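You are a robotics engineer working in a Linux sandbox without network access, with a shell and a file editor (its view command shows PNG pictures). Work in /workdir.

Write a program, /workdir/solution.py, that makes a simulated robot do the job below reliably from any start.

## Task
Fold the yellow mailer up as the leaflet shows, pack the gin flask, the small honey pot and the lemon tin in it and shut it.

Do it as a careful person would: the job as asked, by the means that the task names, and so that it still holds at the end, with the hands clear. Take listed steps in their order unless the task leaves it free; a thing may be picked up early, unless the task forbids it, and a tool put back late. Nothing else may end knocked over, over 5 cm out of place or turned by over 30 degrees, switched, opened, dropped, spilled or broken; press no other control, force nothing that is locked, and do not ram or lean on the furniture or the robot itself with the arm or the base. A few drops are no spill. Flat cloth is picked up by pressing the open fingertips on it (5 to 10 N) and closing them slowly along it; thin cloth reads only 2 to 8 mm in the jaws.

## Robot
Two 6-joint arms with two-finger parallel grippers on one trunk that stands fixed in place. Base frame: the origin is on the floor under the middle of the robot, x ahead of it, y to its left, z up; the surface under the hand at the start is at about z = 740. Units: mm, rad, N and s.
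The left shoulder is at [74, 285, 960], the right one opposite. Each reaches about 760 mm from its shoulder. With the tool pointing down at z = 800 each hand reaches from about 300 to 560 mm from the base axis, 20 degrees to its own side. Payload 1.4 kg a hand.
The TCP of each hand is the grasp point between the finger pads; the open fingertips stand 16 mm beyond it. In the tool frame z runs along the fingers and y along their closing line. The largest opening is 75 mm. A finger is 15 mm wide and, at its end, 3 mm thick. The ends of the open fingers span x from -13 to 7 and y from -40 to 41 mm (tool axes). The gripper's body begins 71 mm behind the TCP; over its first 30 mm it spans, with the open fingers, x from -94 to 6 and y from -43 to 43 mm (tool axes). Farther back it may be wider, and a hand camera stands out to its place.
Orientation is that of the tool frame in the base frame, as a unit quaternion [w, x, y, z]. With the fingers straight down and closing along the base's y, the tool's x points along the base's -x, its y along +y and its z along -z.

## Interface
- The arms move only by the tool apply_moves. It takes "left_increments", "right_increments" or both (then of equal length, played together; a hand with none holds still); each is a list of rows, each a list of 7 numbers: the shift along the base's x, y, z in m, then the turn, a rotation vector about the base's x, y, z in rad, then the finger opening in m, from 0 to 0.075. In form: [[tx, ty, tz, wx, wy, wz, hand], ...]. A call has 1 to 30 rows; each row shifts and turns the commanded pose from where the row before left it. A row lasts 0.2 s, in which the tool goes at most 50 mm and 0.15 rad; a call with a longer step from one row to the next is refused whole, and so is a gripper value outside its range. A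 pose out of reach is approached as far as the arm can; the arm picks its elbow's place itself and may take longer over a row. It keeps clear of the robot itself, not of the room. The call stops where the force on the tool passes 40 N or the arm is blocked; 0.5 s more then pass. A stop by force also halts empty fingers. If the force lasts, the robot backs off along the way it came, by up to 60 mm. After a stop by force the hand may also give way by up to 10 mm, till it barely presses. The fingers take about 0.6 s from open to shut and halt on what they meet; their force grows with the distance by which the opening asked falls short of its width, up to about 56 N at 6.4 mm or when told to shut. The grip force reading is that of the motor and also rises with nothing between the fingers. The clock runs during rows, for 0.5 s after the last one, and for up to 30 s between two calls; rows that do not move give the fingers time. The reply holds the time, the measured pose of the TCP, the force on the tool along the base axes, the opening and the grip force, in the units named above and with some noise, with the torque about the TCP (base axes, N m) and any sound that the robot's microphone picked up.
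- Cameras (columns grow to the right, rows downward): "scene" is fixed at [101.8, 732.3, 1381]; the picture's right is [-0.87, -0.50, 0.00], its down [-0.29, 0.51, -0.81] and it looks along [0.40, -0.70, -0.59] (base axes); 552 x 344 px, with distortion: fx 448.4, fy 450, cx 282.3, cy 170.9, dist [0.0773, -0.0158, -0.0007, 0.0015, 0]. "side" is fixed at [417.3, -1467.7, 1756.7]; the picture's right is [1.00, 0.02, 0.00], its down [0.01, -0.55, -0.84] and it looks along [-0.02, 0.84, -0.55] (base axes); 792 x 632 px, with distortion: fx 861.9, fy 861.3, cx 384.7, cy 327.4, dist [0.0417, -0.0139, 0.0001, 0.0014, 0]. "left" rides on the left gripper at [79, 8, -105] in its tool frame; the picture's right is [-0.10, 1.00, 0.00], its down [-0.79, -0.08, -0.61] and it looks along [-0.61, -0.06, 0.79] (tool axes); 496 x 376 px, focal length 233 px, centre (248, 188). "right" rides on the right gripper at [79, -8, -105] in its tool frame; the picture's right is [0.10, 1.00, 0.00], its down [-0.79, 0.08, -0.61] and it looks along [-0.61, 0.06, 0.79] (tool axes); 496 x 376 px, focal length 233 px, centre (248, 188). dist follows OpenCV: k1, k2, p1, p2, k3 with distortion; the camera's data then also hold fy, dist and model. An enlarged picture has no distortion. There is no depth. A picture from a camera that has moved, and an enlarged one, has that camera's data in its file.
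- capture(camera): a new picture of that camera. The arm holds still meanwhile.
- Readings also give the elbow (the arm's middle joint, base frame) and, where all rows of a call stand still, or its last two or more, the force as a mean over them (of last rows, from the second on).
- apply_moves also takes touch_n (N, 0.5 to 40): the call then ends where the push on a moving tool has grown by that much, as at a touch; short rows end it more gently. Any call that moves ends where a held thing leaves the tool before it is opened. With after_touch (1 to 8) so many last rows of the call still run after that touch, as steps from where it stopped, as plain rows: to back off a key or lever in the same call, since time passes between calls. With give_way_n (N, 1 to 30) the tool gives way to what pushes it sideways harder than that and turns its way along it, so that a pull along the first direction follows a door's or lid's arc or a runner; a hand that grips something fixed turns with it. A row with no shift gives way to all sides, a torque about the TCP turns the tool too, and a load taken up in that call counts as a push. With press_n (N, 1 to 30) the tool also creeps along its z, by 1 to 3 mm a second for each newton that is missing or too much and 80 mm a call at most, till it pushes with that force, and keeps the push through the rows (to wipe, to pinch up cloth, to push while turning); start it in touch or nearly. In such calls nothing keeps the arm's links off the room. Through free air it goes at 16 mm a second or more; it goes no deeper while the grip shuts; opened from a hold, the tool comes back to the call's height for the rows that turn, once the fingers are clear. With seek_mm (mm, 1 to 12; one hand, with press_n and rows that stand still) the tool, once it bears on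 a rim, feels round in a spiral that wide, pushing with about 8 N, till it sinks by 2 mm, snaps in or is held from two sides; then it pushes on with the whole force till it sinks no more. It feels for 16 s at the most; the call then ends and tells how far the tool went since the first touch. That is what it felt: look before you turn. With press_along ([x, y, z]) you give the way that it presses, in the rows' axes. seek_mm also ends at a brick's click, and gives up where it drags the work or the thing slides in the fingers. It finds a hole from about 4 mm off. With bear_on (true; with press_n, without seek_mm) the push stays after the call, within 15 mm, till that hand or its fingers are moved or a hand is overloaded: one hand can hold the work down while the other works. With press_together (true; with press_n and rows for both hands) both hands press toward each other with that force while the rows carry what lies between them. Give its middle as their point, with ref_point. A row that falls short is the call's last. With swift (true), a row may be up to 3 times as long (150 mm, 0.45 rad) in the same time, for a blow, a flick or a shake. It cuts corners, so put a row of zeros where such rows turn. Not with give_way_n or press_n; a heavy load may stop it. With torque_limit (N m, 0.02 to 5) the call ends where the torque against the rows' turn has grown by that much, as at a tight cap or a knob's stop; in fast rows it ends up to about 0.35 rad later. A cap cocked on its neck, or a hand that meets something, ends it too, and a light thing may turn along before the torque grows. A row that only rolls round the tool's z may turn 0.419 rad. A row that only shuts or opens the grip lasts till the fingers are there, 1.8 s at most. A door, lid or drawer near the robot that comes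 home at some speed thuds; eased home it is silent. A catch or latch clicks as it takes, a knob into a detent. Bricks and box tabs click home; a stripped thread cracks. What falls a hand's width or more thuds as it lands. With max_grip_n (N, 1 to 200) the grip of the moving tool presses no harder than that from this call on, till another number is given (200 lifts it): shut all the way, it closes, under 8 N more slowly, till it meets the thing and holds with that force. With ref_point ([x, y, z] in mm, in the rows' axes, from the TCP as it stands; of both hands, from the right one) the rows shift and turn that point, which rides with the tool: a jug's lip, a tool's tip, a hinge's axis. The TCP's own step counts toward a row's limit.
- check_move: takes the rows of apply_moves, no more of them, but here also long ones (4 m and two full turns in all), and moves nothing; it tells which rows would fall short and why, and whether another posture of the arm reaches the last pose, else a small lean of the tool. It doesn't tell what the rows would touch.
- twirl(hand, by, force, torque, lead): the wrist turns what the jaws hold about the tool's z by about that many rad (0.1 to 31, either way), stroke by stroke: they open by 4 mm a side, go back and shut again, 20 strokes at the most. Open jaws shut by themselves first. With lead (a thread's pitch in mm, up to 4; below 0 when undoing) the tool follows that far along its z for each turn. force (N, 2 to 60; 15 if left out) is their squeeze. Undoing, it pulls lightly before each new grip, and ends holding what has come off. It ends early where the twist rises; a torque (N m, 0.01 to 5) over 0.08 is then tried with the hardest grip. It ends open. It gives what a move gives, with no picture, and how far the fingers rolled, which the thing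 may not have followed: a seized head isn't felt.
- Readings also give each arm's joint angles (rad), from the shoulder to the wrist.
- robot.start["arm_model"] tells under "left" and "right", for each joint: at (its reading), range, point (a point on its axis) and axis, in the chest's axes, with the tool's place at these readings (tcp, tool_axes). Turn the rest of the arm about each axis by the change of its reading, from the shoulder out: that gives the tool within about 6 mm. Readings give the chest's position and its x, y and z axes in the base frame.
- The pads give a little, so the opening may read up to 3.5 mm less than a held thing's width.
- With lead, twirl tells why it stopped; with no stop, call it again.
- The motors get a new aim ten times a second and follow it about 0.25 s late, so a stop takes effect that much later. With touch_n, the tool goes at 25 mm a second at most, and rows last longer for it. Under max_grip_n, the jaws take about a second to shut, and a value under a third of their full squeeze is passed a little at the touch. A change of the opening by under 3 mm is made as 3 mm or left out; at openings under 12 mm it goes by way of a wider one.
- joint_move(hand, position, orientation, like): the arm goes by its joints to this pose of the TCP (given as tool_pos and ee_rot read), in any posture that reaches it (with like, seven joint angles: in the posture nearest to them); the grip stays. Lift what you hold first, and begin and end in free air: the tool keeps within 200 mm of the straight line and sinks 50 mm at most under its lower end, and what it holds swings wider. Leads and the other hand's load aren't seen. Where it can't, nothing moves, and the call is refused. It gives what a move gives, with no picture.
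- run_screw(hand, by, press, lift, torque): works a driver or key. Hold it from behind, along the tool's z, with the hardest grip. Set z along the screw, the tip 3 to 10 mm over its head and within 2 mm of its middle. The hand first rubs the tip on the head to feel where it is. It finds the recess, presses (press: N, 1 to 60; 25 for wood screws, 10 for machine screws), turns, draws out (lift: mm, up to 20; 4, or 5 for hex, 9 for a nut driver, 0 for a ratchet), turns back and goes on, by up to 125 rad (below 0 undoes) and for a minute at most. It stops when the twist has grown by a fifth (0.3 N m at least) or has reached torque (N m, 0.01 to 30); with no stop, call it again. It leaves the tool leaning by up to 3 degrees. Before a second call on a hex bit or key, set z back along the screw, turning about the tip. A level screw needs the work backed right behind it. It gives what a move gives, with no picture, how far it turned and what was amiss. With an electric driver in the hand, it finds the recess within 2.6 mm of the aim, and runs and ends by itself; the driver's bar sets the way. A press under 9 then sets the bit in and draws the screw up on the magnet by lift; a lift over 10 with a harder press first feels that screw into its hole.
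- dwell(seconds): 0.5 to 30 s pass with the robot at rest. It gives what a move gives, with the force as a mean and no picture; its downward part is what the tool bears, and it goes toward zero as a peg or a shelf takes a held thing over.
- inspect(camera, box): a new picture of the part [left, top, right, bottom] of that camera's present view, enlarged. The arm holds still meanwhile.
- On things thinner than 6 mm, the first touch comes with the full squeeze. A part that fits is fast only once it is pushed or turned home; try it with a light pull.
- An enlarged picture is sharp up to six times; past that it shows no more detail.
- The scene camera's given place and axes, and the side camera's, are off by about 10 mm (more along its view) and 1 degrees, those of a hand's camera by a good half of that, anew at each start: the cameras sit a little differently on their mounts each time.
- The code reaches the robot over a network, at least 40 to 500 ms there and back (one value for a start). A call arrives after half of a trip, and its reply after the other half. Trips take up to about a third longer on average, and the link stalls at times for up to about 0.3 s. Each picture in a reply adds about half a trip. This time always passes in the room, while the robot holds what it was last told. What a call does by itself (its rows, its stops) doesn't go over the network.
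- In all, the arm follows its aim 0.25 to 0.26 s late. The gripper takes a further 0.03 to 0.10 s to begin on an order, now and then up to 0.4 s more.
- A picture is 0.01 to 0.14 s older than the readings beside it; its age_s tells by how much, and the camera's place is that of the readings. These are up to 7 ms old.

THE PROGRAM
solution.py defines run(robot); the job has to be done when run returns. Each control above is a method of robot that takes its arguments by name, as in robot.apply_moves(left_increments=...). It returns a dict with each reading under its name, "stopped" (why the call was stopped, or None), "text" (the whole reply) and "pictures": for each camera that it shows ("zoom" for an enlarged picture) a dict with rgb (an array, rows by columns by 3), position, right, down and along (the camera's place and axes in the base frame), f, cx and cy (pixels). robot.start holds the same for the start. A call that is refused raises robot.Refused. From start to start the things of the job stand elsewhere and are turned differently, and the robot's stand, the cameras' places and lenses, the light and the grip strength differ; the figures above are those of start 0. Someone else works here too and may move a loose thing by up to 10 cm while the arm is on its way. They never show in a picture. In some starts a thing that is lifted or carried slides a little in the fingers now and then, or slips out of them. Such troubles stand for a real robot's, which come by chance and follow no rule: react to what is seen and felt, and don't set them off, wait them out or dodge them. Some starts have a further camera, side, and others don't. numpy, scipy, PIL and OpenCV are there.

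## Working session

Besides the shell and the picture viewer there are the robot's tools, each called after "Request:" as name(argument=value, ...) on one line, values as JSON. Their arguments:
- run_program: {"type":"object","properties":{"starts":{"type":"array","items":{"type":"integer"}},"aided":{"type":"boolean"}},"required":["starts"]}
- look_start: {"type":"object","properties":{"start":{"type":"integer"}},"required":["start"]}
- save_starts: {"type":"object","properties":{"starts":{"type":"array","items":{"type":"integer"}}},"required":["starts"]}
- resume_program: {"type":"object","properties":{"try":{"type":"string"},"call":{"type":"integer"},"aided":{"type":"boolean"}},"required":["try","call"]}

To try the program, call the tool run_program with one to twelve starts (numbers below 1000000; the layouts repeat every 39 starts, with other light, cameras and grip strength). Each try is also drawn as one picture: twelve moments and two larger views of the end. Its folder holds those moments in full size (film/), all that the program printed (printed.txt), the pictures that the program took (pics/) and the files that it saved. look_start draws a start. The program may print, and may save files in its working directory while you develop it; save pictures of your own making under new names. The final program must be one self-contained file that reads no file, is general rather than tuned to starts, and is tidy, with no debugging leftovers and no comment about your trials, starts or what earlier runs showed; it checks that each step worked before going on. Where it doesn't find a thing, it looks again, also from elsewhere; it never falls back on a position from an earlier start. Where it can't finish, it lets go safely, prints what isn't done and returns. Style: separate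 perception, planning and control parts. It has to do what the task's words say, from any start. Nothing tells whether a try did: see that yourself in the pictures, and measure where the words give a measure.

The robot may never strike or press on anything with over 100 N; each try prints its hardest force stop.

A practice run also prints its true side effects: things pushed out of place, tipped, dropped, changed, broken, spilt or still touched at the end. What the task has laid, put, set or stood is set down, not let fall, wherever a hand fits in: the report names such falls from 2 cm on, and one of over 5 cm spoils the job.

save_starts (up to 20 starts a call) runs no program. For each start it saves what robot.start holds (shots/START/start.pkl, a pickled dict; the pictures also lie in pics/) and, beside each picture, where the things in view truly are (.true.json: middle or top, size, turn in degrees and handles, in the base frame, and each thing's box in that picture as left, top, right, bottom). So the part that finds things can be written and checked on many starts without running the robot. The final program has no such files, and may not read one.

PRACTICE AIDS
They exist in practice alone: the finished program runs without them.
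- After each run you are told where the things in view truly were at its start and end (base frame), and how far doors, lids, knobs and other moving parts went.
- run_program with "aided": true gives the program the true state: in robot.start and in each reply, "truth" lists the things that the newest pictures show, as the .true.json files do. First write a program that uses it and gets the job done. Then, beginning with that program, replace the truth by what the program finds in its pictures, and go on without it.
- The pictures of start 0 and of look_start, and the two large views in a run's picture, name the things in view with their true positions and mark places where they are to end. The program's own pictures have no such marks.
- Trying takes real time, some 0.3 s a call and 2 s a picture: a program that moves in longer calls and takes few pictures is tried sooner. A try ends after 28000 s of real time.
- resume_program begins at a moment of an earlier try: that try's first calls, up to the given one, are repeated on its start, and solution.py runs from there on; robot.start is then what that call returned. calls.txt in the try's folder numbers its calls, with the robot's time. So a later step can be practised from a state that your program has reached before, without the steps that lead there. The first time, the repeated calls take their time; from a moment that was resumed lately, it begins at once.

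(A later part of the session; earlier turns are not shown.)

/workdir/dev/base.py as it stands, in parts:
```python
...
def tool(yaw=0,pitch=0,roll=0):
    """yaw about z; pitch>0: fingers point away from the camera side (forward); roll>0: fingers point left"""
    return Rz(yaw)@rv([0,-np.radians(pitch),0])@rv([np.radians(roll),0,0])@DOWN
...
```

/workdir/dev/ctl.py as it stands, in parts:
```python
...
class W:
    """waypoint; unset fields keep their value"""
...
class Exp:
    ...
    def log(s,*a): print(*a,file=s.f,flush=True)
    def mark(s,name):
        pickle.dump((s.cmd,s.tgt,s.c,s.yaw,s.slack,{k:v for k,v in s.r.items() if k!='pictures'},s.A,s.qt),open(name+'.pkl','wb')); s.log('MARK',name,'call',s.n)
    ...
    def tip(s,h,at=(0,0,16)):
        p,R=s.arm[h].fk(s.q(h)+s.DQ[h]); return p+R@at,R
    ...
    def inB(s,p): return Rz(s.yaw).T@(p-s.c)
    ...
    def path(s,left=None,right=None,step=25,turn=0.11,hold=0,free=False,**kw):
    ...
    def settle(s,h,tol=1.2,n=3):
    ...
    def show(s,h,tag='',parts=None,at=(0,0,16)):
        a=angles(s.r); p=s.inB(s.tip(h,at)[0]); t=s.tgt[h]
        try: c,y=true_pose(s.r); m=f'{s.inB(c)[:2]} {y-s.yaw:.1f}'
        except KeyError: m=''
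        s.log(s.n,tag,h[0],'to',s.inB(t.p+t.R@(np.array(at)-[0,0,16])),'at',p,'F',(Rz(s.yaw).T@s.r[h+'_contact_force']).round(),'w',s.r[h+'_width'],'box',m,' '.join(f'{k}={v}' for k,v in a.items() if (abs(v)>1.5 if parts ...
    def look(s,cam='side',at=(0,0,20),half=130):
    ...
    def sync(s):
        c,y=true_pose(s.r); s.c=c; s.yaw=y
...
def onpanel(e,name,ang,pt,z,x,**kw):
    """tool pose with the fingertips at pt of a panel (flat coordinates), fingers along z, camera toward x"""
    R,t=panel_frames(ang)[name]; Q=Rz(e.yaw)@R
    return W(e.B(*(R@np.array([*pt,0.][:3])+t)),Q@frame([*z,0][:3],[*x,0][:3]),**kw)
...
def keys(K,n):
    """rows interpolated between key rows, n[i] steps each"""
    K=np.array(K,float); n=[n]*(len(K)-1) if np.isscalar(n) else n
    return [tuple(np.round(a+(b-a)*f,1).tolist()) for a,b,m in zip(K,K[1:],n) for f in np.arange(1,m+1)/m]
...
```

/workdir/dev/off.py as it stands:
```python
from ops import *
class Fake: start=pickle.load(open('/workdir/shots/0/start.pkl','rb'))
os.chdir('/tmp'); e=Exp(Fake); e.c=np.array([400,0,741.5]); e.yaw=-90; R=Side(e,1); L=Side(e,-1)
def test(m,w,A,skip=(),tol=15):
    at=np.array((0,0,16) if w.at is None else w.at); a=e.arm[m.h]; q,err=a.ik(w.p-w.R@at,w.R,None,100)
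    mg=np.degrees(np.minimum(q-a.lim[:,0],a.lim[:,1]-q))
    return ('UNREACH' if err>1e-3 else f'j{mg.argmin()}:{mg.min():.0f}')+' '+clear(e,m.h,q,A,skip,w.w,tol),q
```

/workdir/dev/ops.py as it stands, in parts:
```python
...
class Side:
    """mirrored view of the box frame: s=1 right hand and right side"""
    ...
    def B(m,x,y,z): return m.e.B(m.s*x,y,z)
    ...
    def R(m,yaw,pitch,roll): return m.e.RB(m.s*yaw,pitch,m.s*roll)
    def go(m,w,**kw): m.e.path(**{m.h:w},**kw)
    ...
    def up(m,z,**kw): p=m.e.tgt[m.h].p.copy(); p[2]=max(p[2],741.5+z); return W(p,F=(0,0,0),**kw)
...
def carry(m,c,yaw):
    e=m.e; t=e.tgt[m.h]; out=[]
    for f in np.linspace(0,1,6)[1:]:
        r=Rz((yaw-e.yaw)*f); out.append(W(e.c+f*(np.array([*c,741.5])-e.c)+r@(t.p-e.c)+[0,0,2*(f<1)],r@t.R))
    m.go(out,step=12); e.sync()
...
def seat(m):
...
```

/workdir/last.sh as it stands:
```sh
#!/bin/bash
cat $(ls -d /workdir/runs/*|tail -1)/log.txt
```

```bash
cd /workdir; ./last.sh | cut -c1-170
```

```text
  settle [6.0, 4.0, 3.2] 0.4
5 lead l to [-80.7   0.1  50.8] at [-79.3  -3.3  51.7] F [-2. -3.  2.] w 58.9 box [0. 0.] -0.0 topL=68.8 inL=4.8 outL=90.4 front=89.4 [r feR/f1:3,21=2 outR/f-1:-10,21=1 t
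6 58 l to [-79.7   0.1  24. ] at [-80.9   1.1  28.9] F [-6. -3.  4.] w 30.4 box [1.1 0.9] 0.0 inL=46.1 topL=98.9 outL=90.5 front=89.4 [r feR/f1:3,14=1 outR/f-1:3,28=2 top
7 26 l to [-83.8   0.1  19.7] at [-84.8   3.1  26.6] F [-3. -2.  4.] w 24.6 box [1.1 0.9] 0.0 inL=58.2 topL=98.6 outL=90.5 front=89.4 [r feR/f1:3,14=0 outR/f-1:3,28=2 top
9 shut l to [-89.8   0.1  20.2] at [-88.2   5.2  29.1] F [-2. -1.  2.] w 9.0 box [4.3 2.6] -0.3 inL=110.9 outL=90.4 topL=69.1 front=89.5 [l feL/f1:3,14=0] [r feR/f1:3,14=
MARK shut call 9
10 light l to [-89.8   0.1  20.2] at [-88.3   5.1  29. ] F [-0.  1.  2.] w 9.4 box [4.3 2.6] -0.3 inL=110.6 outL=90.4 topL=69.4 front=89.5 [l feL/f1:3,14=1] [r feR/f1:3,1
14.2
11 8 l to [-89.8   0.1  20.2] at [-89.   3.  27.] F [-3. -1.  9.] w 9.4 box [4.2 1.6] -0.1 inL=110.1 outL=90.4 topL=70.0 front=89.5 [l feL/f1:3,21=1] [r feR/f1:3,14=-1 ou
TEXT ['heard: click, click']
12 14 l to [-89.8   0.1  20.2] at [-89.6   2.4  25.2] F [-2. -1. 13.] w 9.7 box [4.2 1.6] -0.1 inL=100.1 outL=90.4 topL=80.2 front=89.5 [l feL/f1:3,28=1] [r feR/f1:3,14=-
13 20 l to [-89.8   0.1  20.2] at [-91.3  -0.6  14.9] F [ 1.  3. 13.] w 9.9 box [4.2 1.6] -0.1 inL=100.0 outL=90.4 topL=80.3 front=89.5 [l feL/f1:3,49=2] [r feR/f1:3,14=-
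15 open l to [-89.8   0.1  20.2] at [-90.2  -0.3  17. ] F [-3. -0. -2.] w 25.8 box [4.2 1.6] -0.1 outL=89.6 inL=99.6 topL=79.5 front=89.5 [r feR/f1:3,14=-1 outR/f1:3,14=2
16 off l to [-90. -10.  75.] at [-90.7  -9.2  73.4] F [-0. -0. -4.] w 25.8 box [0. 0.] 0.0 topL=79.5 inL=99.6 outL=89.6 front=89.5 [r feR/f-1:3,21=3 outR/f-1:3,28=-0 topR
18 press l to [-90.  -0.  61.] at [-91.5  -4.8  57.8] F [-0. -1. 14.] w 0.0 box [0. 0.] 0.0 topL=84.0 inL=96.4 outL=90.4 front=89.5 [r feR/f-1:3,21=3 outR/f-1:3,28=-0 top
19 done l to [-90.  -0.  72.] at [-92.2  -4.   68. ] F [-0. -2. -3.] w 0.0 box [0. 0.] 0.0 topL=83.9 inL=95.8 outL=89.6 front=89.5 [r feR/f-1:3,21=3 outR/f-1:3,28=-1 topR
25 end l to [-190.  -30.  130.] at [-189.2  -32.9  129.2] F [ 1. -2. -3.] w 0.0 box [2.3 2.8] -1.7 topR=93.4 topL=83.8 feR=89.5 outR=89.5 inR=85.9 feL=89.7 outL=89.6 inL=
MARK B call 25
```

View /workdir/v/a.png

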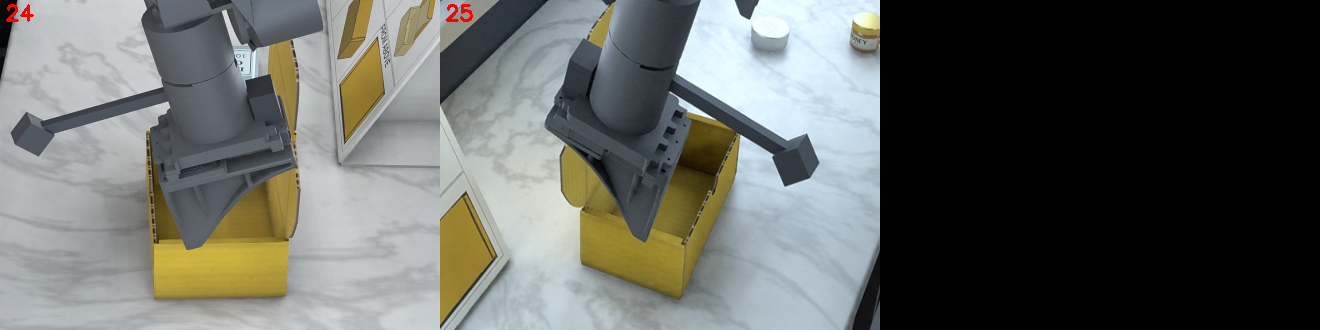

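```bash
cd /workdir
python - <<'E'
import json
for t in json.load(open('shots/0/pics/000_side.true.json' if __import__('os').path.exists('shots/0/pics/000_side.true.json') else [__import__('glob').glob('shots/0/**/*side*.true.json',recursive=True)][0][0])) if 0 else []: pass
import glob
f=glob.glob('shots/0/**/*side*.true.json',recursive=True)[0]; d=json.load(open(f)); d=d if isinstance(d,list) else list(d.values())[0]
for t in d:
    if 'mailer' not in t['name']: print(t)
E
cat > /tmp/t.py <<'E'
import sys; sys.path.insert(0,'/workdir/dev')
from off import *
print(np.degrees(e.arm['right'].lim).T)
A0=dict(front=90,back=90,feR=90,feL=90,beR=90,beL=90,outR=90,outL=90,topR=90,topL=90,inR=90,inL=90)
for cx in(370,410):
  e.c[0]=cx
  for beta in(0,20,40,60):
    for cam in(1,-1):
      out=[]
      for ph in(0,45,90,130):
        A={**A0,'tuck':ph}; b=np.radians(beta)
        w=onpanel(e,'tuck',A,(58,245),(-np.cos(b),-np.sin(b)),(cam*np.sin(b),-cam*np.cos(b)),w=3)
        out.append(test(R,w,A,('tuck',),5)[0][:34])
      print(cx,beta,cam,out)
E
python /tmp/t.py
```

```text
[[-148.  -88.    2.  -88.    2. -118.]
 [ 173.  118.  175.   88.  178.  118.]]
370 0 1 ['j4:7 ', 'j3:6 ', 'UNREACH ', 'UNREACH front/f-1:3,21=-0 feR/f-1:']
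370 0 -1 ['UNREACH lid/f1:-24,21=-3 wingR/f1:', 'UNREACH lid/f1:-24,21=-2 wingR/f-1', 'j3:6 lid/f-1:-24,21=-1 wingR/f-1:-', 'j4:7 lid/f-1:-24,21=-3 wingR/f-1:-']
370 20 1 ['j4:22 ', 'j2:29 ', 'UNREACH ', 'UNREACH table/cam=-79']
370 20 -1 ['j5:4 wingR/f1:-72,49=0', 'j5:13 ', 'UNREACH wingR/f-1:-47,42=-3', 'UNREACH feR/f-1:3,28=-3 beR/f-1:-2']
370 40 1 ['j4:42 ', 'j2:31 ', 'UNREACH ', 'UNREACH table/cam=-234']
370 40 -1 ['j5:10 ', 'j5:15 ', 'UNREACH ', 'UNREACH table/f-1:-80,49=-31']
370 60 1 ['j3:29 ', 'j2:39 ', 'UNREACH ', 'UNREACH table/body=4']
370 60 -1 ['j5:8 ', 'j5:11 ', 'UNREACH front/f1:3,14=5 feR/f1:3,1', 'UNREACH table/wrist=-135']
410 0 1 ['j4:6 ', 'j4:8 ', 'UNREACH ', 'UNREACH feR/f-1:-6,28=2 beR/f-1:-3']
410 0 -1 ['UNREACH lid/f1:-24,21=-3 wingR/f1:', 'UNREACH lid/f1:-24,21=-2 wingR/f-1', 'j4:6 lid/f-1:-24,21=-1 wingR/f-1:-', 'j4:6 lid/f-1:-24,21=-3 wingR/f-1:-']
410 20 1 ['j4:21 ', 'j4:31 ', 'UNREACH ', 'UNREACH table/body=-140']
410 20 -1 ['j5:6 wingR/f1:-72,49=0', 'j5:14 ', 'j3:2 wingR/f-1:-35,28=5', 'UNREACH outR/f-1:3,35=-1 topR/f-1:']
410 40 1 ['j3:40 ', 'j2:39 ', 'UNREACH ', 'UNREACH base/body=4 outR/body=4 ta']
410 40 -1 ['j5:12 ', 'j5:16 ', 'UNREACH ', 'UNREACH table/body=-32']
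410 60 1 ['j3:23 ', 'j2:46 ', 'UNREACH ', 'UNREACH base/wrist=-5 front/wrist=']
410 60 -1 ['j5:10 ', 'j5:13 ', 'UNREACH ', 'UNREACH table/cam=-85']Traceback (most recent call last):
  File "<stdin>", line 5, in <module>
TypeError: 'float' object is not iterable
```

```bash
cd /workdir; python - <<'E'
import json,glob
f=glob.glob('shots/0/**/*side*.true.json',recursive=True)[0]; d=json.load(open(f)); print(d.keys() if isinstance(d,dict) else '')
for t in d['things']:
    if 'mailer' not in t['name'] or 'inside' in t['name']: print(t)
E
cat > solution.py <<'E'
import sys; sys.path.insert(0,'/workdir/dev')
from ops import *
def thing(e,n): return [t for t in e.st['truth']+e.r['truth'] if t['name']==n][-1] if 'truth' in e.st else [t for t in e.r['truth'] if t['name']==n][-1]
@guard
def run(robot):
    e=Exp(robot,'076_start0/B'); R=Side(e,1); L=Side(e,-1)
    f=np.array([425,263,740.]); pot=np.array([303,-439,740.]); tin=np.array([421,-387,740.]); Z=np.array([0,0,1.])
    RL=tool(-92,0,0); RR=tool(90,0,0)
    e.path(left=[W(f+[0,0,130]+[0,12,0],RL,75)],right=W(pot+130*Z,tool(30,0,0),75)); e.look('left',at=(0,0,120),half=80); e.look('right',at=(0,0,120),half=80)
    L.go(W(f+[0,12,40])); e.settle('left'); L.go(W(f+[0,12,5]),step=10); L.go(W(w=0),hold=3,max_grip_n=30); e.log(e.r['left_width'])
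    RB=e.RB(-90,0,0)
    L.go([W(f+[0,12,95]),W(e.B(-33,0,95),RB)],free=True); e.look('left',at=(0,0,40),half=90); e.look('side',(0,0,60),150); e.settle('left'); e.show('left','over',[])
    L.go(W(e.B(-33,0,20)),step=12,free=True); e.settle('left'); L.go(W(e.B(-33,0,6)),step=6); e.show('left','down',[]); L.go(W(w=64),hold=3); L.go([W(e.B(-33,-5,90)),W(e.B(-200,-30,130),L.R(0,15,0))]); e.sync()
    for p,yaw,to,w,z in((pot,30,(54,-12,0),52,12),(tin,30,(-25,0,23),62,4)):
        R.go([W(p+110*Z,tool(yaw,0,0),75),W(p+45*Z)]); e.settle('right'); R.go(W(p+z*Z),step=10); R.go(W(w=0),hold=3,max_grip_n=20); e.log(e.r['right_width'])
        to=np.array(to)+[0,0,z+1.5]
        R.go([W(p+100*Z),W(e.B(*to[:2],100),e.RB(90,0,0) if z>5 else e.RB(90,25,0)@np.eye(3) if 0 else e.RB(90,0,0))],free=True); e.settle('right')
        R.go(W(e.B(*to)+12*Z),step=12,free=True); e.settle('right'); R.go(W(e.B(*to)),step=6); e.show('right','down',[]); R.go(W(w=w),hold=3); R.go([W(e.B(*to[:2],100)),W(e.B(200,-30,130),R.R(0,15,0))]); e.sync()
        e.look('side',(0,0,40),110)
    e.look('scene',(0,0,40),110); e.log([(t['name'],e.inB(np.array(t['centre']))) for t in e.r['truth'] if 'mailer' not in t['name'] and 'centre' in t]); e.mark('packed')
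E
```

```text
dict_keys(['time_s', 'things'])
{'name': 'gin flask', 'centre': [425.0, 259.0, 751.0], 'size': [54.0, 108.0, 23.0], 'yaw': 180.0, 'tilt': 0, 'foot_top_z': [740.0, 763.0], 'box': [391, 276, 414, 307]}
{'name': 'yellow mailer inside', 'top': [402.0, -63.0, 743.0], 'size': [142.0, 81.0], 'yaw': -98.0}
{'name': 'small honey pot', 'centre': [303.0, -439.0, 756.0], 'size': [41.0, 41.0, 33.0], 'yaw': 156.0, 'tilt': 0, 'foot_top_z': [740.0, 773.0], 'box': [313, 485, 339, 516]}
{'name': 'lemon tin', 'centre': [421.0, -387.0, 749.0], 'size': [52.0, 52.0, 19.0], 'yaw': 136.0, 'tilt': 0, 'foot_top_z': [740.0, 759.0], 'box': [382, 469, 414, 497]}
```

Request:
resume_program(try="076_start0", call=226, aided=true)

```text
start 0: the program ran to its end; ended at 452 s after 17 calls; force stops 0; side effects: kit gin is still touched; kit box lid is still touched; kit box flap is still touched; picture: runs/077_start0/film.png
truly, at the start (base frame, mm): yellow mailer middle [398.0, -63.0, 741.0], turned -98.0 degrees; gin flask middle [425.0, 259.0, 751.0], turned 180.0 degrees; yellow mailer inside top [402.0, -63.0, 743.0], turned -98.0 degrees; small honey pot middle [303.0, -439.0, 756.0], turned 156.0 degrees; lemon tin middle [421.0, -387.0, 749.0], turned 136.0 degrees; yellow mailer left front ear middle [334.0, 62.0, 741.0], turned to -0.0 degrees (shut 90.0, open 0.0); yellow mailer front wall middle [317.0, -50.0, 741.0], turned to 0.0 degrees (shut 90.0, open 0.0); yellow mailer left outer wall middle [416.0, 59.0, 741.0], turned to -0.0 degrees (shut 90.0, open 0.0); yellow mailer left wall top middle [421.0, 91.0, 741.0], turned to 0.0 degrees (shut 90.0, open 0.0); yellow mailer right inner wall middle [371.0, -247.0, 741.0], turned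 to 0.0 degrees (shut 90.0, open 0.0); yellow mailer right wall top middle [376.0, -216.0, 741.0], turned to 0.0 degrees (shut 90.0, open 0.0); yellow mailer right front ear middle [301.0, -163.0, 741.0], turned to -0.0 degrees (shut 90.0, open 0.0); yellow mailer right outer wall middle [381.0, -184.0, 741.0], turned to -0.0 degrees (shut 90.0, open 0.0); yellow mailer left inner wall middle [426.0, 122.0, 741.0], turned to 0.0 degrees (shut 90.0, open 0.0); yellow mailer left back ear middle [496.0, 38.0, 741.0], turned to 0.0 degrees (shut 90.0, open 0.0); yellow mailer right back ear middle [463.0, -187.0, 741.0], turned to 0.0 degrees (shut 90.0, open 0.0)
truly, at the end (base frame, mm): yellow mailer middle [415.0, -19.0, 745.0], turned -88.0 degrees; gin flask middle [426.0, -14.0, 790.0], turned -175.0 degrees; yellow mailer inside top [419.0, -19.0, 746.0], turned -88.0 degrees; small honey pot middle [303.0, -439.0, 756.0], turned 156.0 degrees; lemon tin middle [421.0, -387.0, 749.0], turned 136.0 degrees; yellow mailer back wall middle [471.0, -17.0, 771.0], turned to 89.3 degrees (shut 90.0, open 0.0); yellow mailer front wall middle [363.0, -21.0, 777.0], turned to 89.5 degrees (shut 90.0, open 0.0); yellow mailer left wall top middle [416.0, 71.0, 803.0], turned to 83.8 degrees (shut 90.0, open 0.0); yellow mailer left inner wall middle [415.0, 67.0, 775.0], turned to 95.6 degrees (shut 90.0, open 0.0); yellow mailer lid middle [478.0, -17.0, 852.0], turned to -0.3 degrees (shut 90.0, open 0.0); yellow mailer left outer wall middle [414.0, 74.0, 774.0], turned to 89.6 degrees (shut 90.0, open 0.0); yellow mailer left back ear middle [445.0, 72.0, 771.0], turned to 89.6 degrees (shut 90.0, open 0.0); yellow mailer left front ear middle [384.0, 70.0, 774.0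], turned to 89.6 degrees (shut 90.0, open 0.0); yellow mailer right inner wall middle [420.0, -105.0, 774.0], turned to 85.9 degrees (shut 90.0, open 0.0); yellow mailer right wall top middle [421.0, -109.0, 802.0], turned to 93.4 degrees (shut 90.0, open 0.0); yellow mailer left lid wing middle [475.0, 86.0, 852.0], turned to -1.3 degrees (shut 90.0, open 0.0)
truly, parts that move: yellow mailer left front ear turns from 90 (shut) to 0 (open) degrees: -0 at the start, -0 to 95.2 on the way, 89.6 at the end; yellow mailer front wall turns from 90 (shut) to 0 (open) degrees: 0 at the start, 0 to 89.5 on the way, 89.5 at the end; yellow mailer left outer wall turns from 90 (shut) to 0 (open) degrees: -0 at the start, -0 to 90.5 on the way, 89.6 at the end; yellow mailer left wall top turns from 90 (shut) to 0 (open) degrees: 0 at the start, 0 to 98.9 on the way, 83.8 at the end; yellow mailer right inner wall turns from 90 (shut) to 0 (open) degrees: 0 at the start, 0 to 86.6 on the way, 85.9 at the end; yellow mailer right wall top turns from 90 (shut) to 0 (open) degrees: 0 at the start, 0 to 94.1 on the way, 93.4 at the end; yellow mailer right front ear turns from 90 (shut) to 0 (open) degrees: -0 at the start, -0 to 90 on the way, 89.5 at the end; yellow mailer right outer wall turns from 90 (shut) to 0 (open) degrees: -0 at the start, -0 to 90.4 on the way, 89.5 at the end
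ERR far
```

```bash
cd /workdir; ./last.sh | cut -c1-230
```

```text
  settle [5.1, 5.5, 1.5] 1.1
53.6
  settle [2.7, 2.4, 2.6] 1.1
15 over l to [-33.  -0.  95.] at [-32.7   0.5  95.9] F [-6. -6. -4.] w 53.6 box [4.2 2.7] -2.3 
TOUCH 7 (2, 'left', 'tuck/wrist=-4') (4, 'left', 'tuck/wrist=-22') (6, 'left', 'tuck/wrist=-25')
TEXT ['the left forearm leant on something, up to 6 N']
16 FAR l to [-33.  -0.  20.] at [-15.4  17.9  41.6] F [-1. -2.  4.] w 53.6 box [4.2 2.7] -2.4 back=89.3 front=89.5 topL=83.8 inL=95.6 outL=89.6 beL=89.6 feL=89.6 inR=85.9 topR=93.4 [l back/f1:3,14=2 lid/f1:3,42=-3 tuck/wrist=-16]
```

View /workdir/v/a.png

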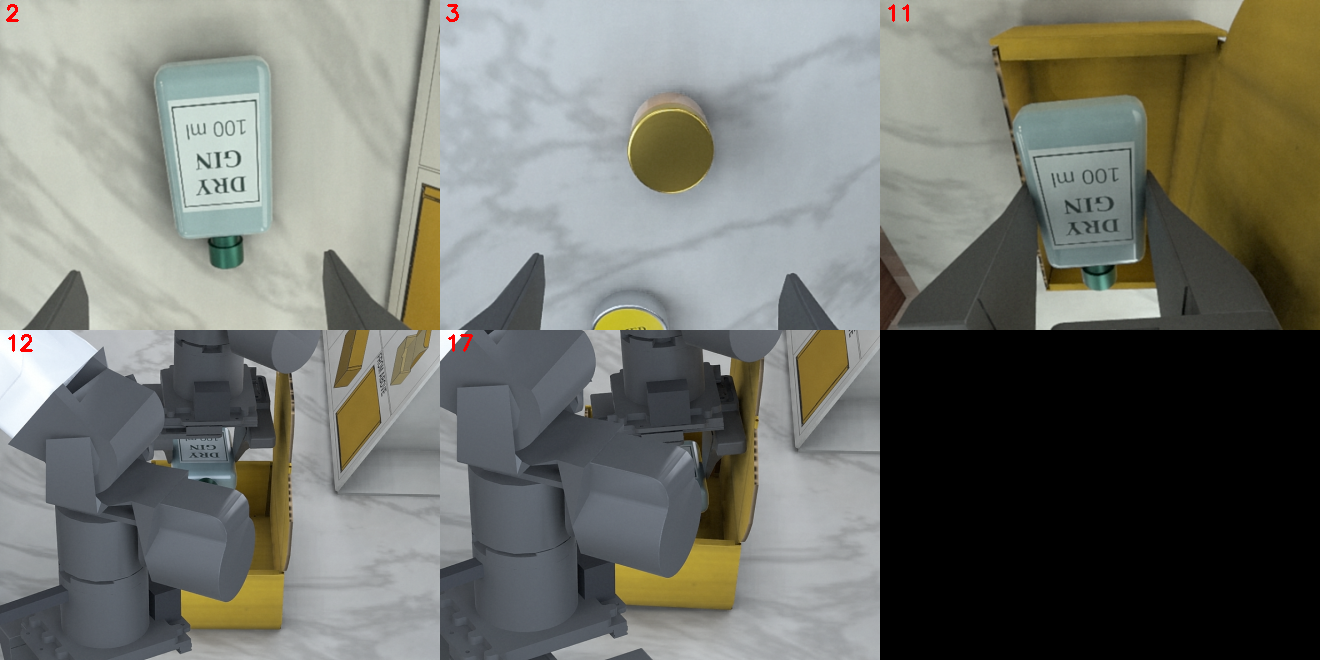

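```bash
cd /workdir
cat > /tmp/t.py <<'E'
import sys; sys.path.insert(0,'/workdir/dev')
from off import *
A0=dict(front=90,back=90,feR=90,feL=90,beR=90,beL=90,outR=90,outL=90,topR=90,topL=90,inR=90,inL=90)
e.c[0]=410
sk=('base','feR','feL','beR','beL','topR','topL','outR','outL')
for m,x,y,z,w in((L,30,0,8,62),(R,52,-10,16,50),(R,-20,0,29,60)):
  for yaw,pitch,roll in((90,25,0),(90,35,0),(90,40,0),(90,35,-6),(90,25,-10),(90,0,-18),(60,35,0),(45,35,0),(30,35,0),(0,35,0)):
    out=[]
    for dz in(0,40):
        Rr=m.R(yaw,pitch,roll)
        out.append(test(m,W(m.B(x,y,z+dz),Rr,w),A0,sk,12)[0].replace('table','T')[:110])
    print(m.h[0],x,yaw,pitch,roll,(Rz(90)@Rr[:,2]).round(1),out[0],'|',' '.join(o for o in out[1].split() if 'wrist' in o or 'body' in o))
E
python /tmp/t.py
```

```text
l 30 90 25 0 [ 0.4  0.  -0.9] j3:63 front/f-1:3,56=2 back/f1:3,56=2 lid/f1:3,70=-2 tuck/wrist=-33 | tuck/wrist=-1
l 30 90 35 0 [ 0.6  0.  -0.8] j4:58 front/f-1:3,63=-0 back/f1:3,63=-0 lid/f1:3,70=-2 tuck/wrist=-32 inL/f-1:3,70=11 wingL/f1:3,70=6 | tuck/wrist=-4
l 30 90 40 0 [ 0.6  0.  -0.8] j4:53 front/f-1:3,70=-0 back/f1:3,70=-1 lid/f1:3,70=-2 tuck/wrist=-27 inL/f-1:3,70=5 wingL/f1:3,70=2 | tuck/wrist=-2
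l 30 90 35 -6 [ 0.6  0.1 -0.8] j4:62 front/f-1:3,56=-3 back/f1:3,63=7 lid/f1:3,70=5 tuck/wrist=-17 inL/body=10 wingL/f1:3,70=7 | tuck/wrist=6
l 30 90 25 -10 [ 0.4  0.2 -0.9] j2:66 front/f-1:3,49=-3 lid/f1:3,70=10 tuck/wrist=-2 | 
l 30 90 0 -18 [ 0.   0.3 -1. ] j3:60 front/f-1:3,42=-3 | 
l 30 60 35 0 [ 0.5  0.3 -0.8] j2:58 front/f-1:3,49=-3 back/f1:-49,35=12 lid/f1:-87,56=0 tuck/wrist=3 inL/f1:3,63=-3 | tuck/body=2
l 30 45 35 0 [ 0.4  0.4 -0.8] j2:56 front/f-1:3,49=-3 lid/f1:-87,56=-3 inL/f1:3,56=-3 | tuck/body=3
l 30 30 35 0 [ 0.3  0.5 -0.8] j2:56 front/f-1:3,56=-3 lid/f1:-87,56=-2 inL/f1:-5,56=-3 | 
l 30 0 35 0 [ 0.   0.6 -0.8] j2:63 front/f1:3,70=9 lid/f1:-87,56=10 inL/f1:3,63=2 | 
r 52 90 25 0 [-0.4  0.  -0.9] j5:62 front/f1:3,49=0 tuck/wrist=-30 inR/f-1:3,49=7 | tuck/wrist=6
r 52 90 35 0 [-0.6  0.  -0.8] j4:58 front/f1:3,49=-0 tuck/wrist=-17 inR/f1:3,56=-1 | tuck/wrist=11
r 52 90 40 0 [-0.6  0.  -0.8] j4:53 front/f1:3,56=-2 tuck/wrist=-2 inR/f1:3,49=-3 | 
r 52 90 35 -6 [-0.6  0.1 -0.8] j2:58 front/f1:3,49=-3 tuck/wrist=-2 inR/f-1:3,49=-3 | 
r 52 90 25 -10 [-0.4  0.2 -0.9] j2:60 front/f1:3,42=-3 tuck/wrist=7 inR/f-1:3,49=6 | 
r 52 90 0 -18 [ 0.   0.3 -1. ] j3:63 front/f1:3,35=-3 | 
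r 52 60 35 0 [-0.5  0.3 -0.8] j2:53 front/f1:-5,42=-3 inR/f-1:3,35=-3 | 
r 52 45 35 0 [-0.4  0.4 -0.8] j2:50 front/f1:3,42=-3 lid/f-1:-87,56=12 inR/f-1:3,35=-3 | 
r 52 30 35 0 [-0.3  0.5 -0.8] j2:50 front/f1:3,42=-2 lid/f-1:-87,56=11 inR/f-1:3,21=-3 | 
r 52 0 35 0 [ 0.   0.6 -0.8] j2:57 front/f1:3,56=5 inR/f-1:3,28=-3 | 
r -20 90 25 0 [-0.4  0.  -0.9] j3:57 front/f1:3,35=9 back/f-1:3,35=9 lid/f-1:3,70=-1 tuck/wrist=-18 | tuck/body=8
r -20 90 35 0 [-0.6  0.  -0.8] j4:60 front/f1:3,42=8 back/f-1:3,42=8 lid/f-1:3,70=-1 tuck/wrist=-21 | tuck/body=8
r -20 90 40 0 [-0.6  0.  -0.8] j4:56 front/f1:3,42=7 back/f-1:3,42=7 lid/f-1:3,70=-1 tuck/wrist=-24 | tuck/body=8
r -20 90 35 -6 [-0.6  0.1 -0.8] j4:65 front/f1:3,42=3 lid/f-1:3,70=6 tuck/wrist=-5 | 
r -20 90 25 -10 [-0.4  0.2 -0.9] j3:71 front/f1:3,42=1 lid/f-1:3,70=11 tuck/wrist=9 | 
r -20 90 0 -18 [ 0.   0.3 -1. ] j3:49 front/f1:3,42=-3 inL/f1:-63,42=-2 | 
r -20 60 35 0 [-0.5  0.3 -0.8] j2:67 front/f1:3,42=2 lid/f-1:-87,56=1 tuck/body=7 | 
r -20 45 35 0 [-0.4  0.4 -0.8] j2:66 front/f1:3,42=3 lid/f-1:-87,56=-2 tuck/body=8 | 
r -20 30 35 0 [-0.3  0.5 -0.8] j2:66 front/f1:3,42=6 lid/f-1:-87,56=-1 tuck/body=10 | 
r -20 0 35 0 [ 0.   0.6 -0.8] j4:62 lid/f-1:-87,56=10 | 
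```

```bash
cd /workdir; cat > /tmp/t.py <<'E'
import sys; sys.path.insert(0,'/workdir/dev')
from off import *
A0=dict(front=90,back=90,feR=90,feL=90,beR=90,beL=90,outR=90,outL=90,topR=90,topL=90,inR=90,inL=90)
sk=('base','feR','feL','beR','beL','topR','topL','outR','outL')
for d in(0,30,45,60):
  for m,x,y,z,w in((L,30,0,12,61),(R,56,-2,20,48),(R,-30,0,29,59)):
    e.c[:2]=390,0; e.yaw=-90-m.s*d
    print(d,m.h[0],x,*[test(m,W(m.B(x,y,z),m.R(90,0,r),w),A0,sk,12)[0][:90]+' |' for r in(0,-5)])
for d in(-50,-25,0,25,50):
    e.yaw=-90+d
    print('side',d,test(R,W(R.B(90,-4,38),R.R(0,35,0),10),A0,sk+('inR',),15)[0],'| front',[test(R,W(R.B(40,-54,38),R.R(90,p,0),10),A0,sk+('front',),15)[0] for p in(0,25)])
E
python /tmp/t.py
```

```text
0 l 30 j3:38 front/f-1:-5,49=5 back/f1:-5,49=5 lid/wrist=-4 tuck/wrist=-32 wingR/wrist=8 | j3:45 front/f-1:3,49=0 back/f1:-5,42=10 lid/wrist=4 tuck/wrist=-15 |
0 r 56 j3:40 front/f1:3,42=12 lid/wrist=4 tuck/wrist=-32 | j3:47 front/f1:-5,42=7 lid/wrist=12 tuck/wrist=-15 |
0 r -30 j3:25 front/f1:3,35=11 back/f-1:3,35=11 lid/f-1:3,70=-1 tuck/wrist=10 inL/f1:-49,35=5 wing | j3:32 front/f1:3,35=7 lid/f-1:3,70=5 inL/f1:-49,35=4 |
30 l 30 j3:37 front/f-1:3,49=5 back/f1:3,49=5 lid/f1:3,70=-2 tuck/wrist=-2 | j3:40 front/f-1:3,49=0 back/f1:-5,42=10 lid/f1:-4,70=4 |
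30 r 56 j3:41 front/f1:3,42=12 lid/f-1:3,70=7 tuck/wrist=-1 | j3:43 front/f1:-5,42=7 |
30 r -30 j3:18 front/f1:3,35=11 back/f-1:3,35=11 lid/f-1:3,70=-1 inL/f1:-49,35=5 wingL/body=8 | j3:22 front/f1:3,35=7 lid/f-1:3,70=5 inL/f1:-49,35=4 |
45 l 30 j3:37 front/f-1:3,49=5 back/f1:3,49=5 lid/f1:3,70=-2 | j3:37 front/f-1:-5,49=0 back/f1:3,42=10 lid/f1:3,70=4 |
45 r 56 j3:41 front/f1:3,42=12 lid/f-1:3,70=7 | j3:41 front/f1:3,42=7 |
45 r -30 j3:17 front/f1:3,35=11 back/f-1:3,35=11 lid/f-1:3,70=-1 inL/f1:-49,35=5 wingL/body=8 | j3:17 front/f1:3,35=7 lid/f-1:3,70=5 inL/f1:-49,35=4 |
60 l 30 j3:37 front/f-1:3,49=5 back/f1:3,49=5 lid/f1:-4,70=-2 | j3:35 front/f-1:-5,49=0 back/f1:3,42=10 lid/f1:3,70=4 |
60 r 56 j3:41 front/f1:3,42=12 lid/f-1:-4,70=6 | j3:38 front/f1:3,42=7 |
60 r -30 j3:17 front/f1:3,35=11 back/f-1:3,35=11 lid/f-1:-4,70=-1 inL/f-1:-49,35=5 wingL/body=7 | j3:14 front/f1:3,35=7 lid/f-1:3,70=5 inL/f1:-49,35=4 |
side -50 j5:11 lid/f1:-87,56=14 wingR/f-1:-87,56=14 | front ['j3:34 ', 'j2:61 ']
side -25 j5:49 lid/f1:-87,56=14 wingR/f-1:-87,56=14 | front ['j3:38 ', 'j2:56 ']
side 0 j2:48 lid/f1:-87,56=14 wingR/f-1:-87,56=14 | front ['j3:41 ', 'j2:59 ']
side 25 j2:52 lid/f1:-87,56=14 wingR/f-1:-87,56=14 | front ['j3:44 tuck/wrist=7', 'j5:37 tuck/wrist=5']
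side 50 j2:65 lid/f1:-87,56=14 wingR/f1:-87,56=14 | front ['j5:20 tuck/wrist=3', 'j5:7 ']
```

```bash
cd /workdir; cat >> dev/ops.py <<'E'
def turn(m,c,yaw):
    e=m.e; e.sync(); m.go([m.up(100),W(m.B(100,-30,100),m.R(0,35,0),30)],free=True); m.go([W(m.B(90,-10,72))],hold=2); m.go([W(m.B(90,-4,38))],step=12); m.go(W(w=0),hold=3,max_grip_n=200)
    carry(m,c,yaw); m.go(W(w=30),hold=2); m.go([W(m.B(90,-15,80)),W(m.B(170,-60,120)),W(np.array([330,-m.s*280,900.]),tool(0,10,0))],free=True); e.sync(); e.log('box',e.c,e.yaw)
def put(m,p,yaw,z,to,w,grip):
    e=m.e; Z=np.array([0,0,1.]); to=np.array(to)+[0,0,z+1.5]
    m.go([m.up(130),W(p+110*Z,tool(yaw,0,0),75),W(p+45*Z)]); e.settle(m.h); m.go(W(p+z*Z),step=10); m.go(W(w=0),hold=3,max_grip_n=grip); e.log(e.r[m.h+'_width'],e.tip(m.h)[0]-p)
    m.go([W(p+100*Z),W(m.B(to[0]+60,-40,100),m.R(90,0,-4)),W(m.B(to[0],to[1]-4,85))],free=True); e.settle(m.h)
    m.go(W(m.B(*to)+12*Z),step=12,free=True); e.settle(m.h); m.go(W(m.B(*to)),step=6); e.show(m.h,'down',[]); m.go(W(w=w),hold=3); m.go([W(m.B(to[0],to[1]-4,90)),W(m.B(170,-60,120)),W(np.array([330,-m.s*280,900.]),tool(0,10,0))]); e.sync()
    e.look('side',(0,0,40),110); e.log([(t['name'],e.inB(np.array(t['centre']))) for t in e.r['truth'] if 'mailer' not in t['name'] and 'centre' in t],e.c,e.yaw)
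E
cat > solution.py <<'E'
import sys; sys.path.insert(0,'/workdir/dev')
from ops import *
@guard
def run(robot):
    e=Exp(robot,'076_start0/B'); R=Side(e,1); L=Side(e,-1)
    f=np.array([425,263-9,740.]); pot=np.array([303,-439,740.]); tin=np.array([421,-387,740.])
    L.go(W(np.array([330,280,900.]),tool(0,10,0))); turn(R,(390,0),-45)
    put(L,f,-92,9,(12,0,0),60,30); turn(R,(390,0),-133)
    put(R,pot,45,18,(57,-2,0),47,20); put(R,tin,45,5,(-18,-2,23),58,20); turn(R,(390,0),-90)
    e.look('scene',(0,0,40),110); e.mark('packed')
E
```

```text
(no output)
```

Request:
resume_program(try="076_start0", call=226, aided=true)

```text
start 0: the program ran to its end; ended at 467 s after 20 calls; force stops 0; side effects: kit gin is still touched; kit box lid is still touched; kit box left dust is still touched; picture: runs/078_start0/film.png
truly, at the start (base frame, mm): yellow mailer middle [398.0, -63.0, 741.0], turned -98.0 degrees; gin flask middle [425.0, 259.0, 751.0], turned 180.0 degrees; yellow mailer inside top [402.0, -63.0, 743.0], turned -98.0 degrees; small honey pot middle [303.0, -439.0, 756.0], turned 156.0 degrees; lemon tin middle [421.0, -387.0, 749.0], turned 136.0 degrees; yellow mailer left front ear middle [334.0, 62.0, 741.0], turned to -0.0 degrees (shut 90.0, open 0.0); yellow mailer front wall middle [317.0, -50.0, 741.0], turned to 0.0 degrees (shut 90.0, open 0.0); yellow mailer left outer wall middle [416.0, 59.0, 741.0], turned to -0.0 degrees (shut 90.0, open 0.0); yellow mailer left wall top middle [421.0, 91.0, 741.0], turned to 0.0 degrees (shut 90.0, open 0.0); yellow mailer right inner wall middle [371.0, -247.0, 741.0], turned to 0.0 degrees (shut 90.0, open 0.0); yellow mailer right wall top middle [376.0, -216.0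, 741.0], turned to 0.0 degrees (shut 90.0, open 0.0); yellow mailer right front ear middle [301.0, -163.0, 741.0], turned to -0.0 degrees (shut 90.0, open 0.0); yellow mailer right outer wall middle [381.0, -184.0, 741.0], turned to -0.0 degrees (shut 90.0, open 0.0); yellow mailer left inner wall middle [426.0, 122.0, 741.0], turned to 0.0 degrees (shut 90.0, open 0.0); yellow mailer left back ear middle [496.0, 38.0, 741.0], turned to 0.0 degrees (shut 90.0, open 0.0); yellow mailer right back ear middle [463.0, -187.0, 741.0], turned to 0.0 degrees (shut 90.0, open 0.0)
truly, at the end (base frame, mm): yellow mailer middle [475.0, -157.0, 741.0], turned -20.0 degrees; gin flask middle [365.0, -25.0, 812.0], turned -140.0 degrees; yellow mailer inside top [476.0, -153.0, 743.0], turned -20.0 degrees; small honey pot middle [303.0, -439.0, 756.0], turned 156.0 degrees; lemon tin middle [421.0, -387.0, 749.0], turned 136.0 degrees; yellow mailer left lid wing middle [389.0, -94.0, 848.0], turned to 16.1 degrees (shut 90.0, open 0.0); yellow mailer left wall top middle [390.0, -126.0, 800.0], turned to 83.8 degrees (shut 90.0, open 0.0); yellow mailer left outer wall middle [387.0, -125.0, 771.0], turned to 89.5 degrees (shut 90.0, open 0.0); yellow mailer left inner wall middle [394.0, -128.0, 772.0], turned to 95.5 degrees (shut 90.0, open 0.0); yellow mailer left front ear middle [380.0, -155.0, 769.0], turned to 89.5 degrees (shut 90.0, open 0.0); yellow mailer lid middle [487.0, -123.0, 849.0], turned to 18.8 degrees (shut 90.0, open 0.0); yellow mailer back wall middle [493.0, -107.0, 771.0], turned to 90.6 degrees (shut 90.0, open 0.0); yellow mailer tuck flap middle [478.0, -148.0, 922.0], turned to -0.0 degrees (shut 90.0, open 0.0); yellow mailer front wall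 middle [456.0, -208.0, 770.0], turned to 89.5 degrees (shut 90.0, open 0.0); yellow mailer right wall top middle [560.0, -188.0, 799.0], turned to 92.0 degrees (shut 90.0, open 0.0); yellow mailer right inner wall middle [556.0, -187.0, 771.0], turned to 87.3 degrees (shut 90.0, open 0.0)
truly, parts that move: yellow mailer left front ear turns from 90 (shut) to 0 (open) degrees: -0 at the start, -0 to 89.5 on the way, 89.5 at the end; yellow mailer front wall turns from 90 (shut) to 0 (open) degrees: 0 at the start, 0 to 89.5 on the way, 89.5 at the end; yellow mailer left outer wall turns from 90 (shut) to 0 (open) degrees: -0 at the start, -0 to 89.6 on the way, 89.5 at the end; yellow mailer left wall top turns from 90 (shut) to 0 (open) degrees: 0 at the start, 0 to 83.8 on the way, 83.8 at the end; yellow mailer right inner wall turns from 90 (shut) to 0 (open) degrees: 0 at the start, 0 to 87.3 on the way, 87.3 at the end; yellow mailer right wall top turns from 90 (shut) to 0 (open) degrees: 0 at the start, 0 to 93.4 on the way, 92 at the end; yellow mailer right front ear turns from 90 (shut) to 0 (open) degrees: -0 at the start, -0 to -0 on the way, -0 at the end; yellow mailer right outer wall turns from 90 (shut) to 0 (open) degrees: -0 at the start, -0 to 89.6 on the way, 89.5 at the end
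ERR far
```

```bash
cd /workdir; ./last.sh | cut -c1-230
```

```text
box [390.    3.  741.5] -45.04703053084205
  settle [2.6, 3.0, 1.3] 1.8
53.8 [-2.1 -0.2  7.7]
TOUCH 18 (6, 'left', 'tuck/body=-12') (9, 'left', 'lid/f1:-40,35=-3 tuck/body=-21 wingL/f-1:-24,21=-3') (11, 'left', 'tuck/body=-4')
  settle [5.0, 4.6, 4.9] 3.9
19 FAR l to [-12.   -0.   22.5] at [ 13.4 -31.4  66.7] F [-3. -5. 18.] w 53.8 box [173.3 -52.9] 25.1 wingL=16.1 topL=83.8 outL=89.5 inL=95.5 lid=18.7 back=90.6 front=89.5 topR=92.0 inR=87.3 [l lid/f1:3,70=3 tuck/body=2]
```

View /workdir/v/a.png

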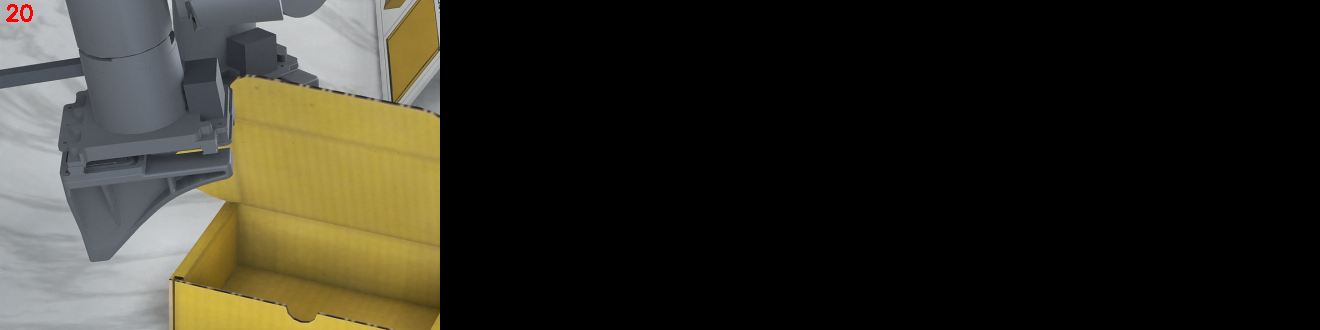

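```bash
cd /workdir
sed -i 's|m.go(\[W(p+100\*Z),W(m.B(to\[0\]+60,-40,100),m.R(90,0,-4))|m.go([W(p+100*Z),W(m.B(230,-60,100),m.R(90,0,-4)),W(m.B(to[0]+60,-40,100),m.R(90,0,-4))|; s|W(m.B(170,-60,120)),W(np.array(\[330,-m.s\*280,900.\]),tool(0,10,0))|W(m.B(170,-60,120)),W(m.B(240,-70,130)),W(np.array([330,-m.s*330,900.]),tool(0,10,0))|' dev/ops.py; grep -c "230,-60" dev/ops.py
```

```text
1
```

Request:
resume_program(try="076_start0", call=226, aided=true)

```text
start 0: the program ran to its end; ended at 461 s after 14 calls; force stops 0; side effects: kit gin is still touched; picture: runs/079_start0/film.png
truly, at the start (base frame, mm): yellow mailer middle [398.0, -63.0, 741.0], turned -98.0 degrees; gin flask middle [425.0, 259.0, 751.0], turned 180.0 degrees; yellow mailer inside top [402.0, -63.0, 743.0], turned -98.0 degrees; small honey pot middle [303.0, -439.0, 756.0], turned 156.0 degrees; lemon tin middle [421.0, -387.0, 749.0], turned 136.0 degrees; yellow mailer left front ear middle [334.0, 62.0, 741.0], turned to -0.0 degrees (shut 90.0, open 0.0); yellow mailer front wall middle [317.0, -50.0, 741.0], turned to 0.0 degrees (shut 90.0, open 0.0); yellow mailer left outer wall middle [416.0, 59.0, 741.0], turned to -0.0 degrees (shut 90.0, open 0.0); yellow mailer left wall top middle [421.0, 91.0, 741.0], turned to 0.0 degrees (shut 90.0, open 0.0); yellow mailer right inner wall middle [371.0, -247.0, 741.0], turned to 0.0 degrees (shut 90.0, open 0.0); yellow mailer right wall top middle [376.0, -216.0, 741.0], turned to 0.0 degrees (shut 90.0, open 0.0); yellow mailer right front ear middle [301.0, -163.0, 741.0], turned to -0.0 degrees (shut 90.0, open 0.0); yellow mailer right outer wall middle [381.0, -184.0, 741.0], turned to -0.0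 degrees (shut 90.0, open 0.0); yellow mailer left inner wall middle [426.0, 122.0, 741.0], turned to 0.0 degrees (shut 90.0, open 0.0); yellow mailer left back ear middle [496.0, 38.0, 741.0], turned to 0.0 degrees (shut 90.0, open 0.0); yellow mailer right back ear middle [463.0, -187.0, 741.0], turned to 0.0 degrees (shut 90.0, open 0.0)
truly, at the end (base frame, mm): yellow mailer middle [390.0, 3.0, 741.0], turned -45.0 degrees; gin flask middle [215.0, 143.0, 852.0], turned -140.0 degrees; yellow mailer inside top [393.0, 6.0, 743.0], turned -45.0 degrees; small honey pot middle [303.0, -439.0, 756.0], turned 156.0 degrees; lemon tin middle [421.0, -387.0, 749.0], turned 136.0 degrees; yellow mailer left lid wing middle [358.0, 116.0, 853.0], turned to -1.3 degrees (shut 90.0, open 0.0); yellow mailer left wall top middle [327.0, 67.0, 800.0], turned to 83.8 degrees (shut 90.0, open 0.0); yellow mailer left outer wall middle [324.0, 70.0, 771.0], turned to 89.6 degrees (shut 90.0, open 0.0); yellow mailer left inner wall middle [329.0, 65.0, 772.0], turned to 95.6 degrees (shut 90.0, open 0.0); yellow mailer lid middle [430.0, 43.0, 852.0], turned to -0.8 degrees (shut 90.0, open 0.0); yellow mailer front wall middle [352.0, -35.0, 770.0], turned to 89.5 degrees (shut 90.0, open 0.0); yellow mailer tuck flap middle [431.0, 44.0, 930.0], turned to -0.0 degrees (shut 90.0, open 0.0); yellow mailer back wall middle [429.0, 41.0, 771.0], turned to 89.3 degrees (shut 90.0, open 0.0); yellow mailer right front ear middle [432.0, -82.0, 769.0], turned to 89.5 degrees (shut 90.0, open 0.0); yellow mailer right wall top middle [454.0, -61.0, 799.0], turned to 92.1 degrees (shut 90.0, open 0.0); yellow mailer right inner wall middle [451.0, -58.0, 771.0], turned to 87.2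 degrees (shut 90.0, open 0.0)
truly, parts that move: yellow mailer left front ear turns from 90 (shut) to 0 (open) degrees: -0 at the start, -0 to -0 on the way, -0 at the end; yellow mailer front wall turns from 90 (shut) to 0 (open) degrees: 0 at the start, 0 to 89.5 on the way, 89.5 at the end; yellow mailer left outer wall turns from 90 (shut) to 0 (open) degrees: -0 at the start, -0 to 89.6 on the way, 89.6 at the end; yellow mailer left wall top turns from 90 (shut) to 0 (open) degrees: 0 at the start, 0 to 83.8 on the way, 83.8 at the end; yellow mailer right inner wall turns from 90 (shut) to 0 (open) degrees: 0 at the start, 0 to 87.2 on the way, 87.2 at the end; yellow mailer right wall top turns from 90 (shut) to 0 (open) degrees: 0 at the start, 0 to 93.4 on the way, 92.1 at the end; yellow mailer right front ear turns from 90 (shut) to 0 (open) degrees: -0 at the start, -0 to 89.5 on the way, 89.5 at the end; yellow mailer right outer wall turns from 90 (shut) to 0 (open) degrees: -0 at the start, -0 to 89.6 on the way, 89.5 at the end
ERR stopped
```

```bash
cd /workdir; ./last.sh | cut -c1-230
```

```text
box [390.    3.  741.5] -45.2095435941998
  settle [3.4, 1.1] 1.1
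53.6 [-2.3  0.9  5.9]
TOUCH 25 (8, 'left', 'wingL/f1:-63,42=-1') (8, 'left', 'wingL/f1:-63,42=-1') (8, 'left', 'wingL/f1:-63,42=-1')
TEXT ["left hand out of reach, approached as far as the arm can: row 15 (row 15: the arm would meet the robot's body; short by 9.0 mm and 0.035 rad)"]
13 STOP l to [-12.  -4.  85.] at [-218.5  -20.5  103.5] F [ 3. 10.  1.] w 53.6 box [0. 0.] 0.0 topL=83.8 outL=89.6 inL=95.6 front=89.5 back=89.3 topR=92.1 inR=87.2 outR=89.5
```

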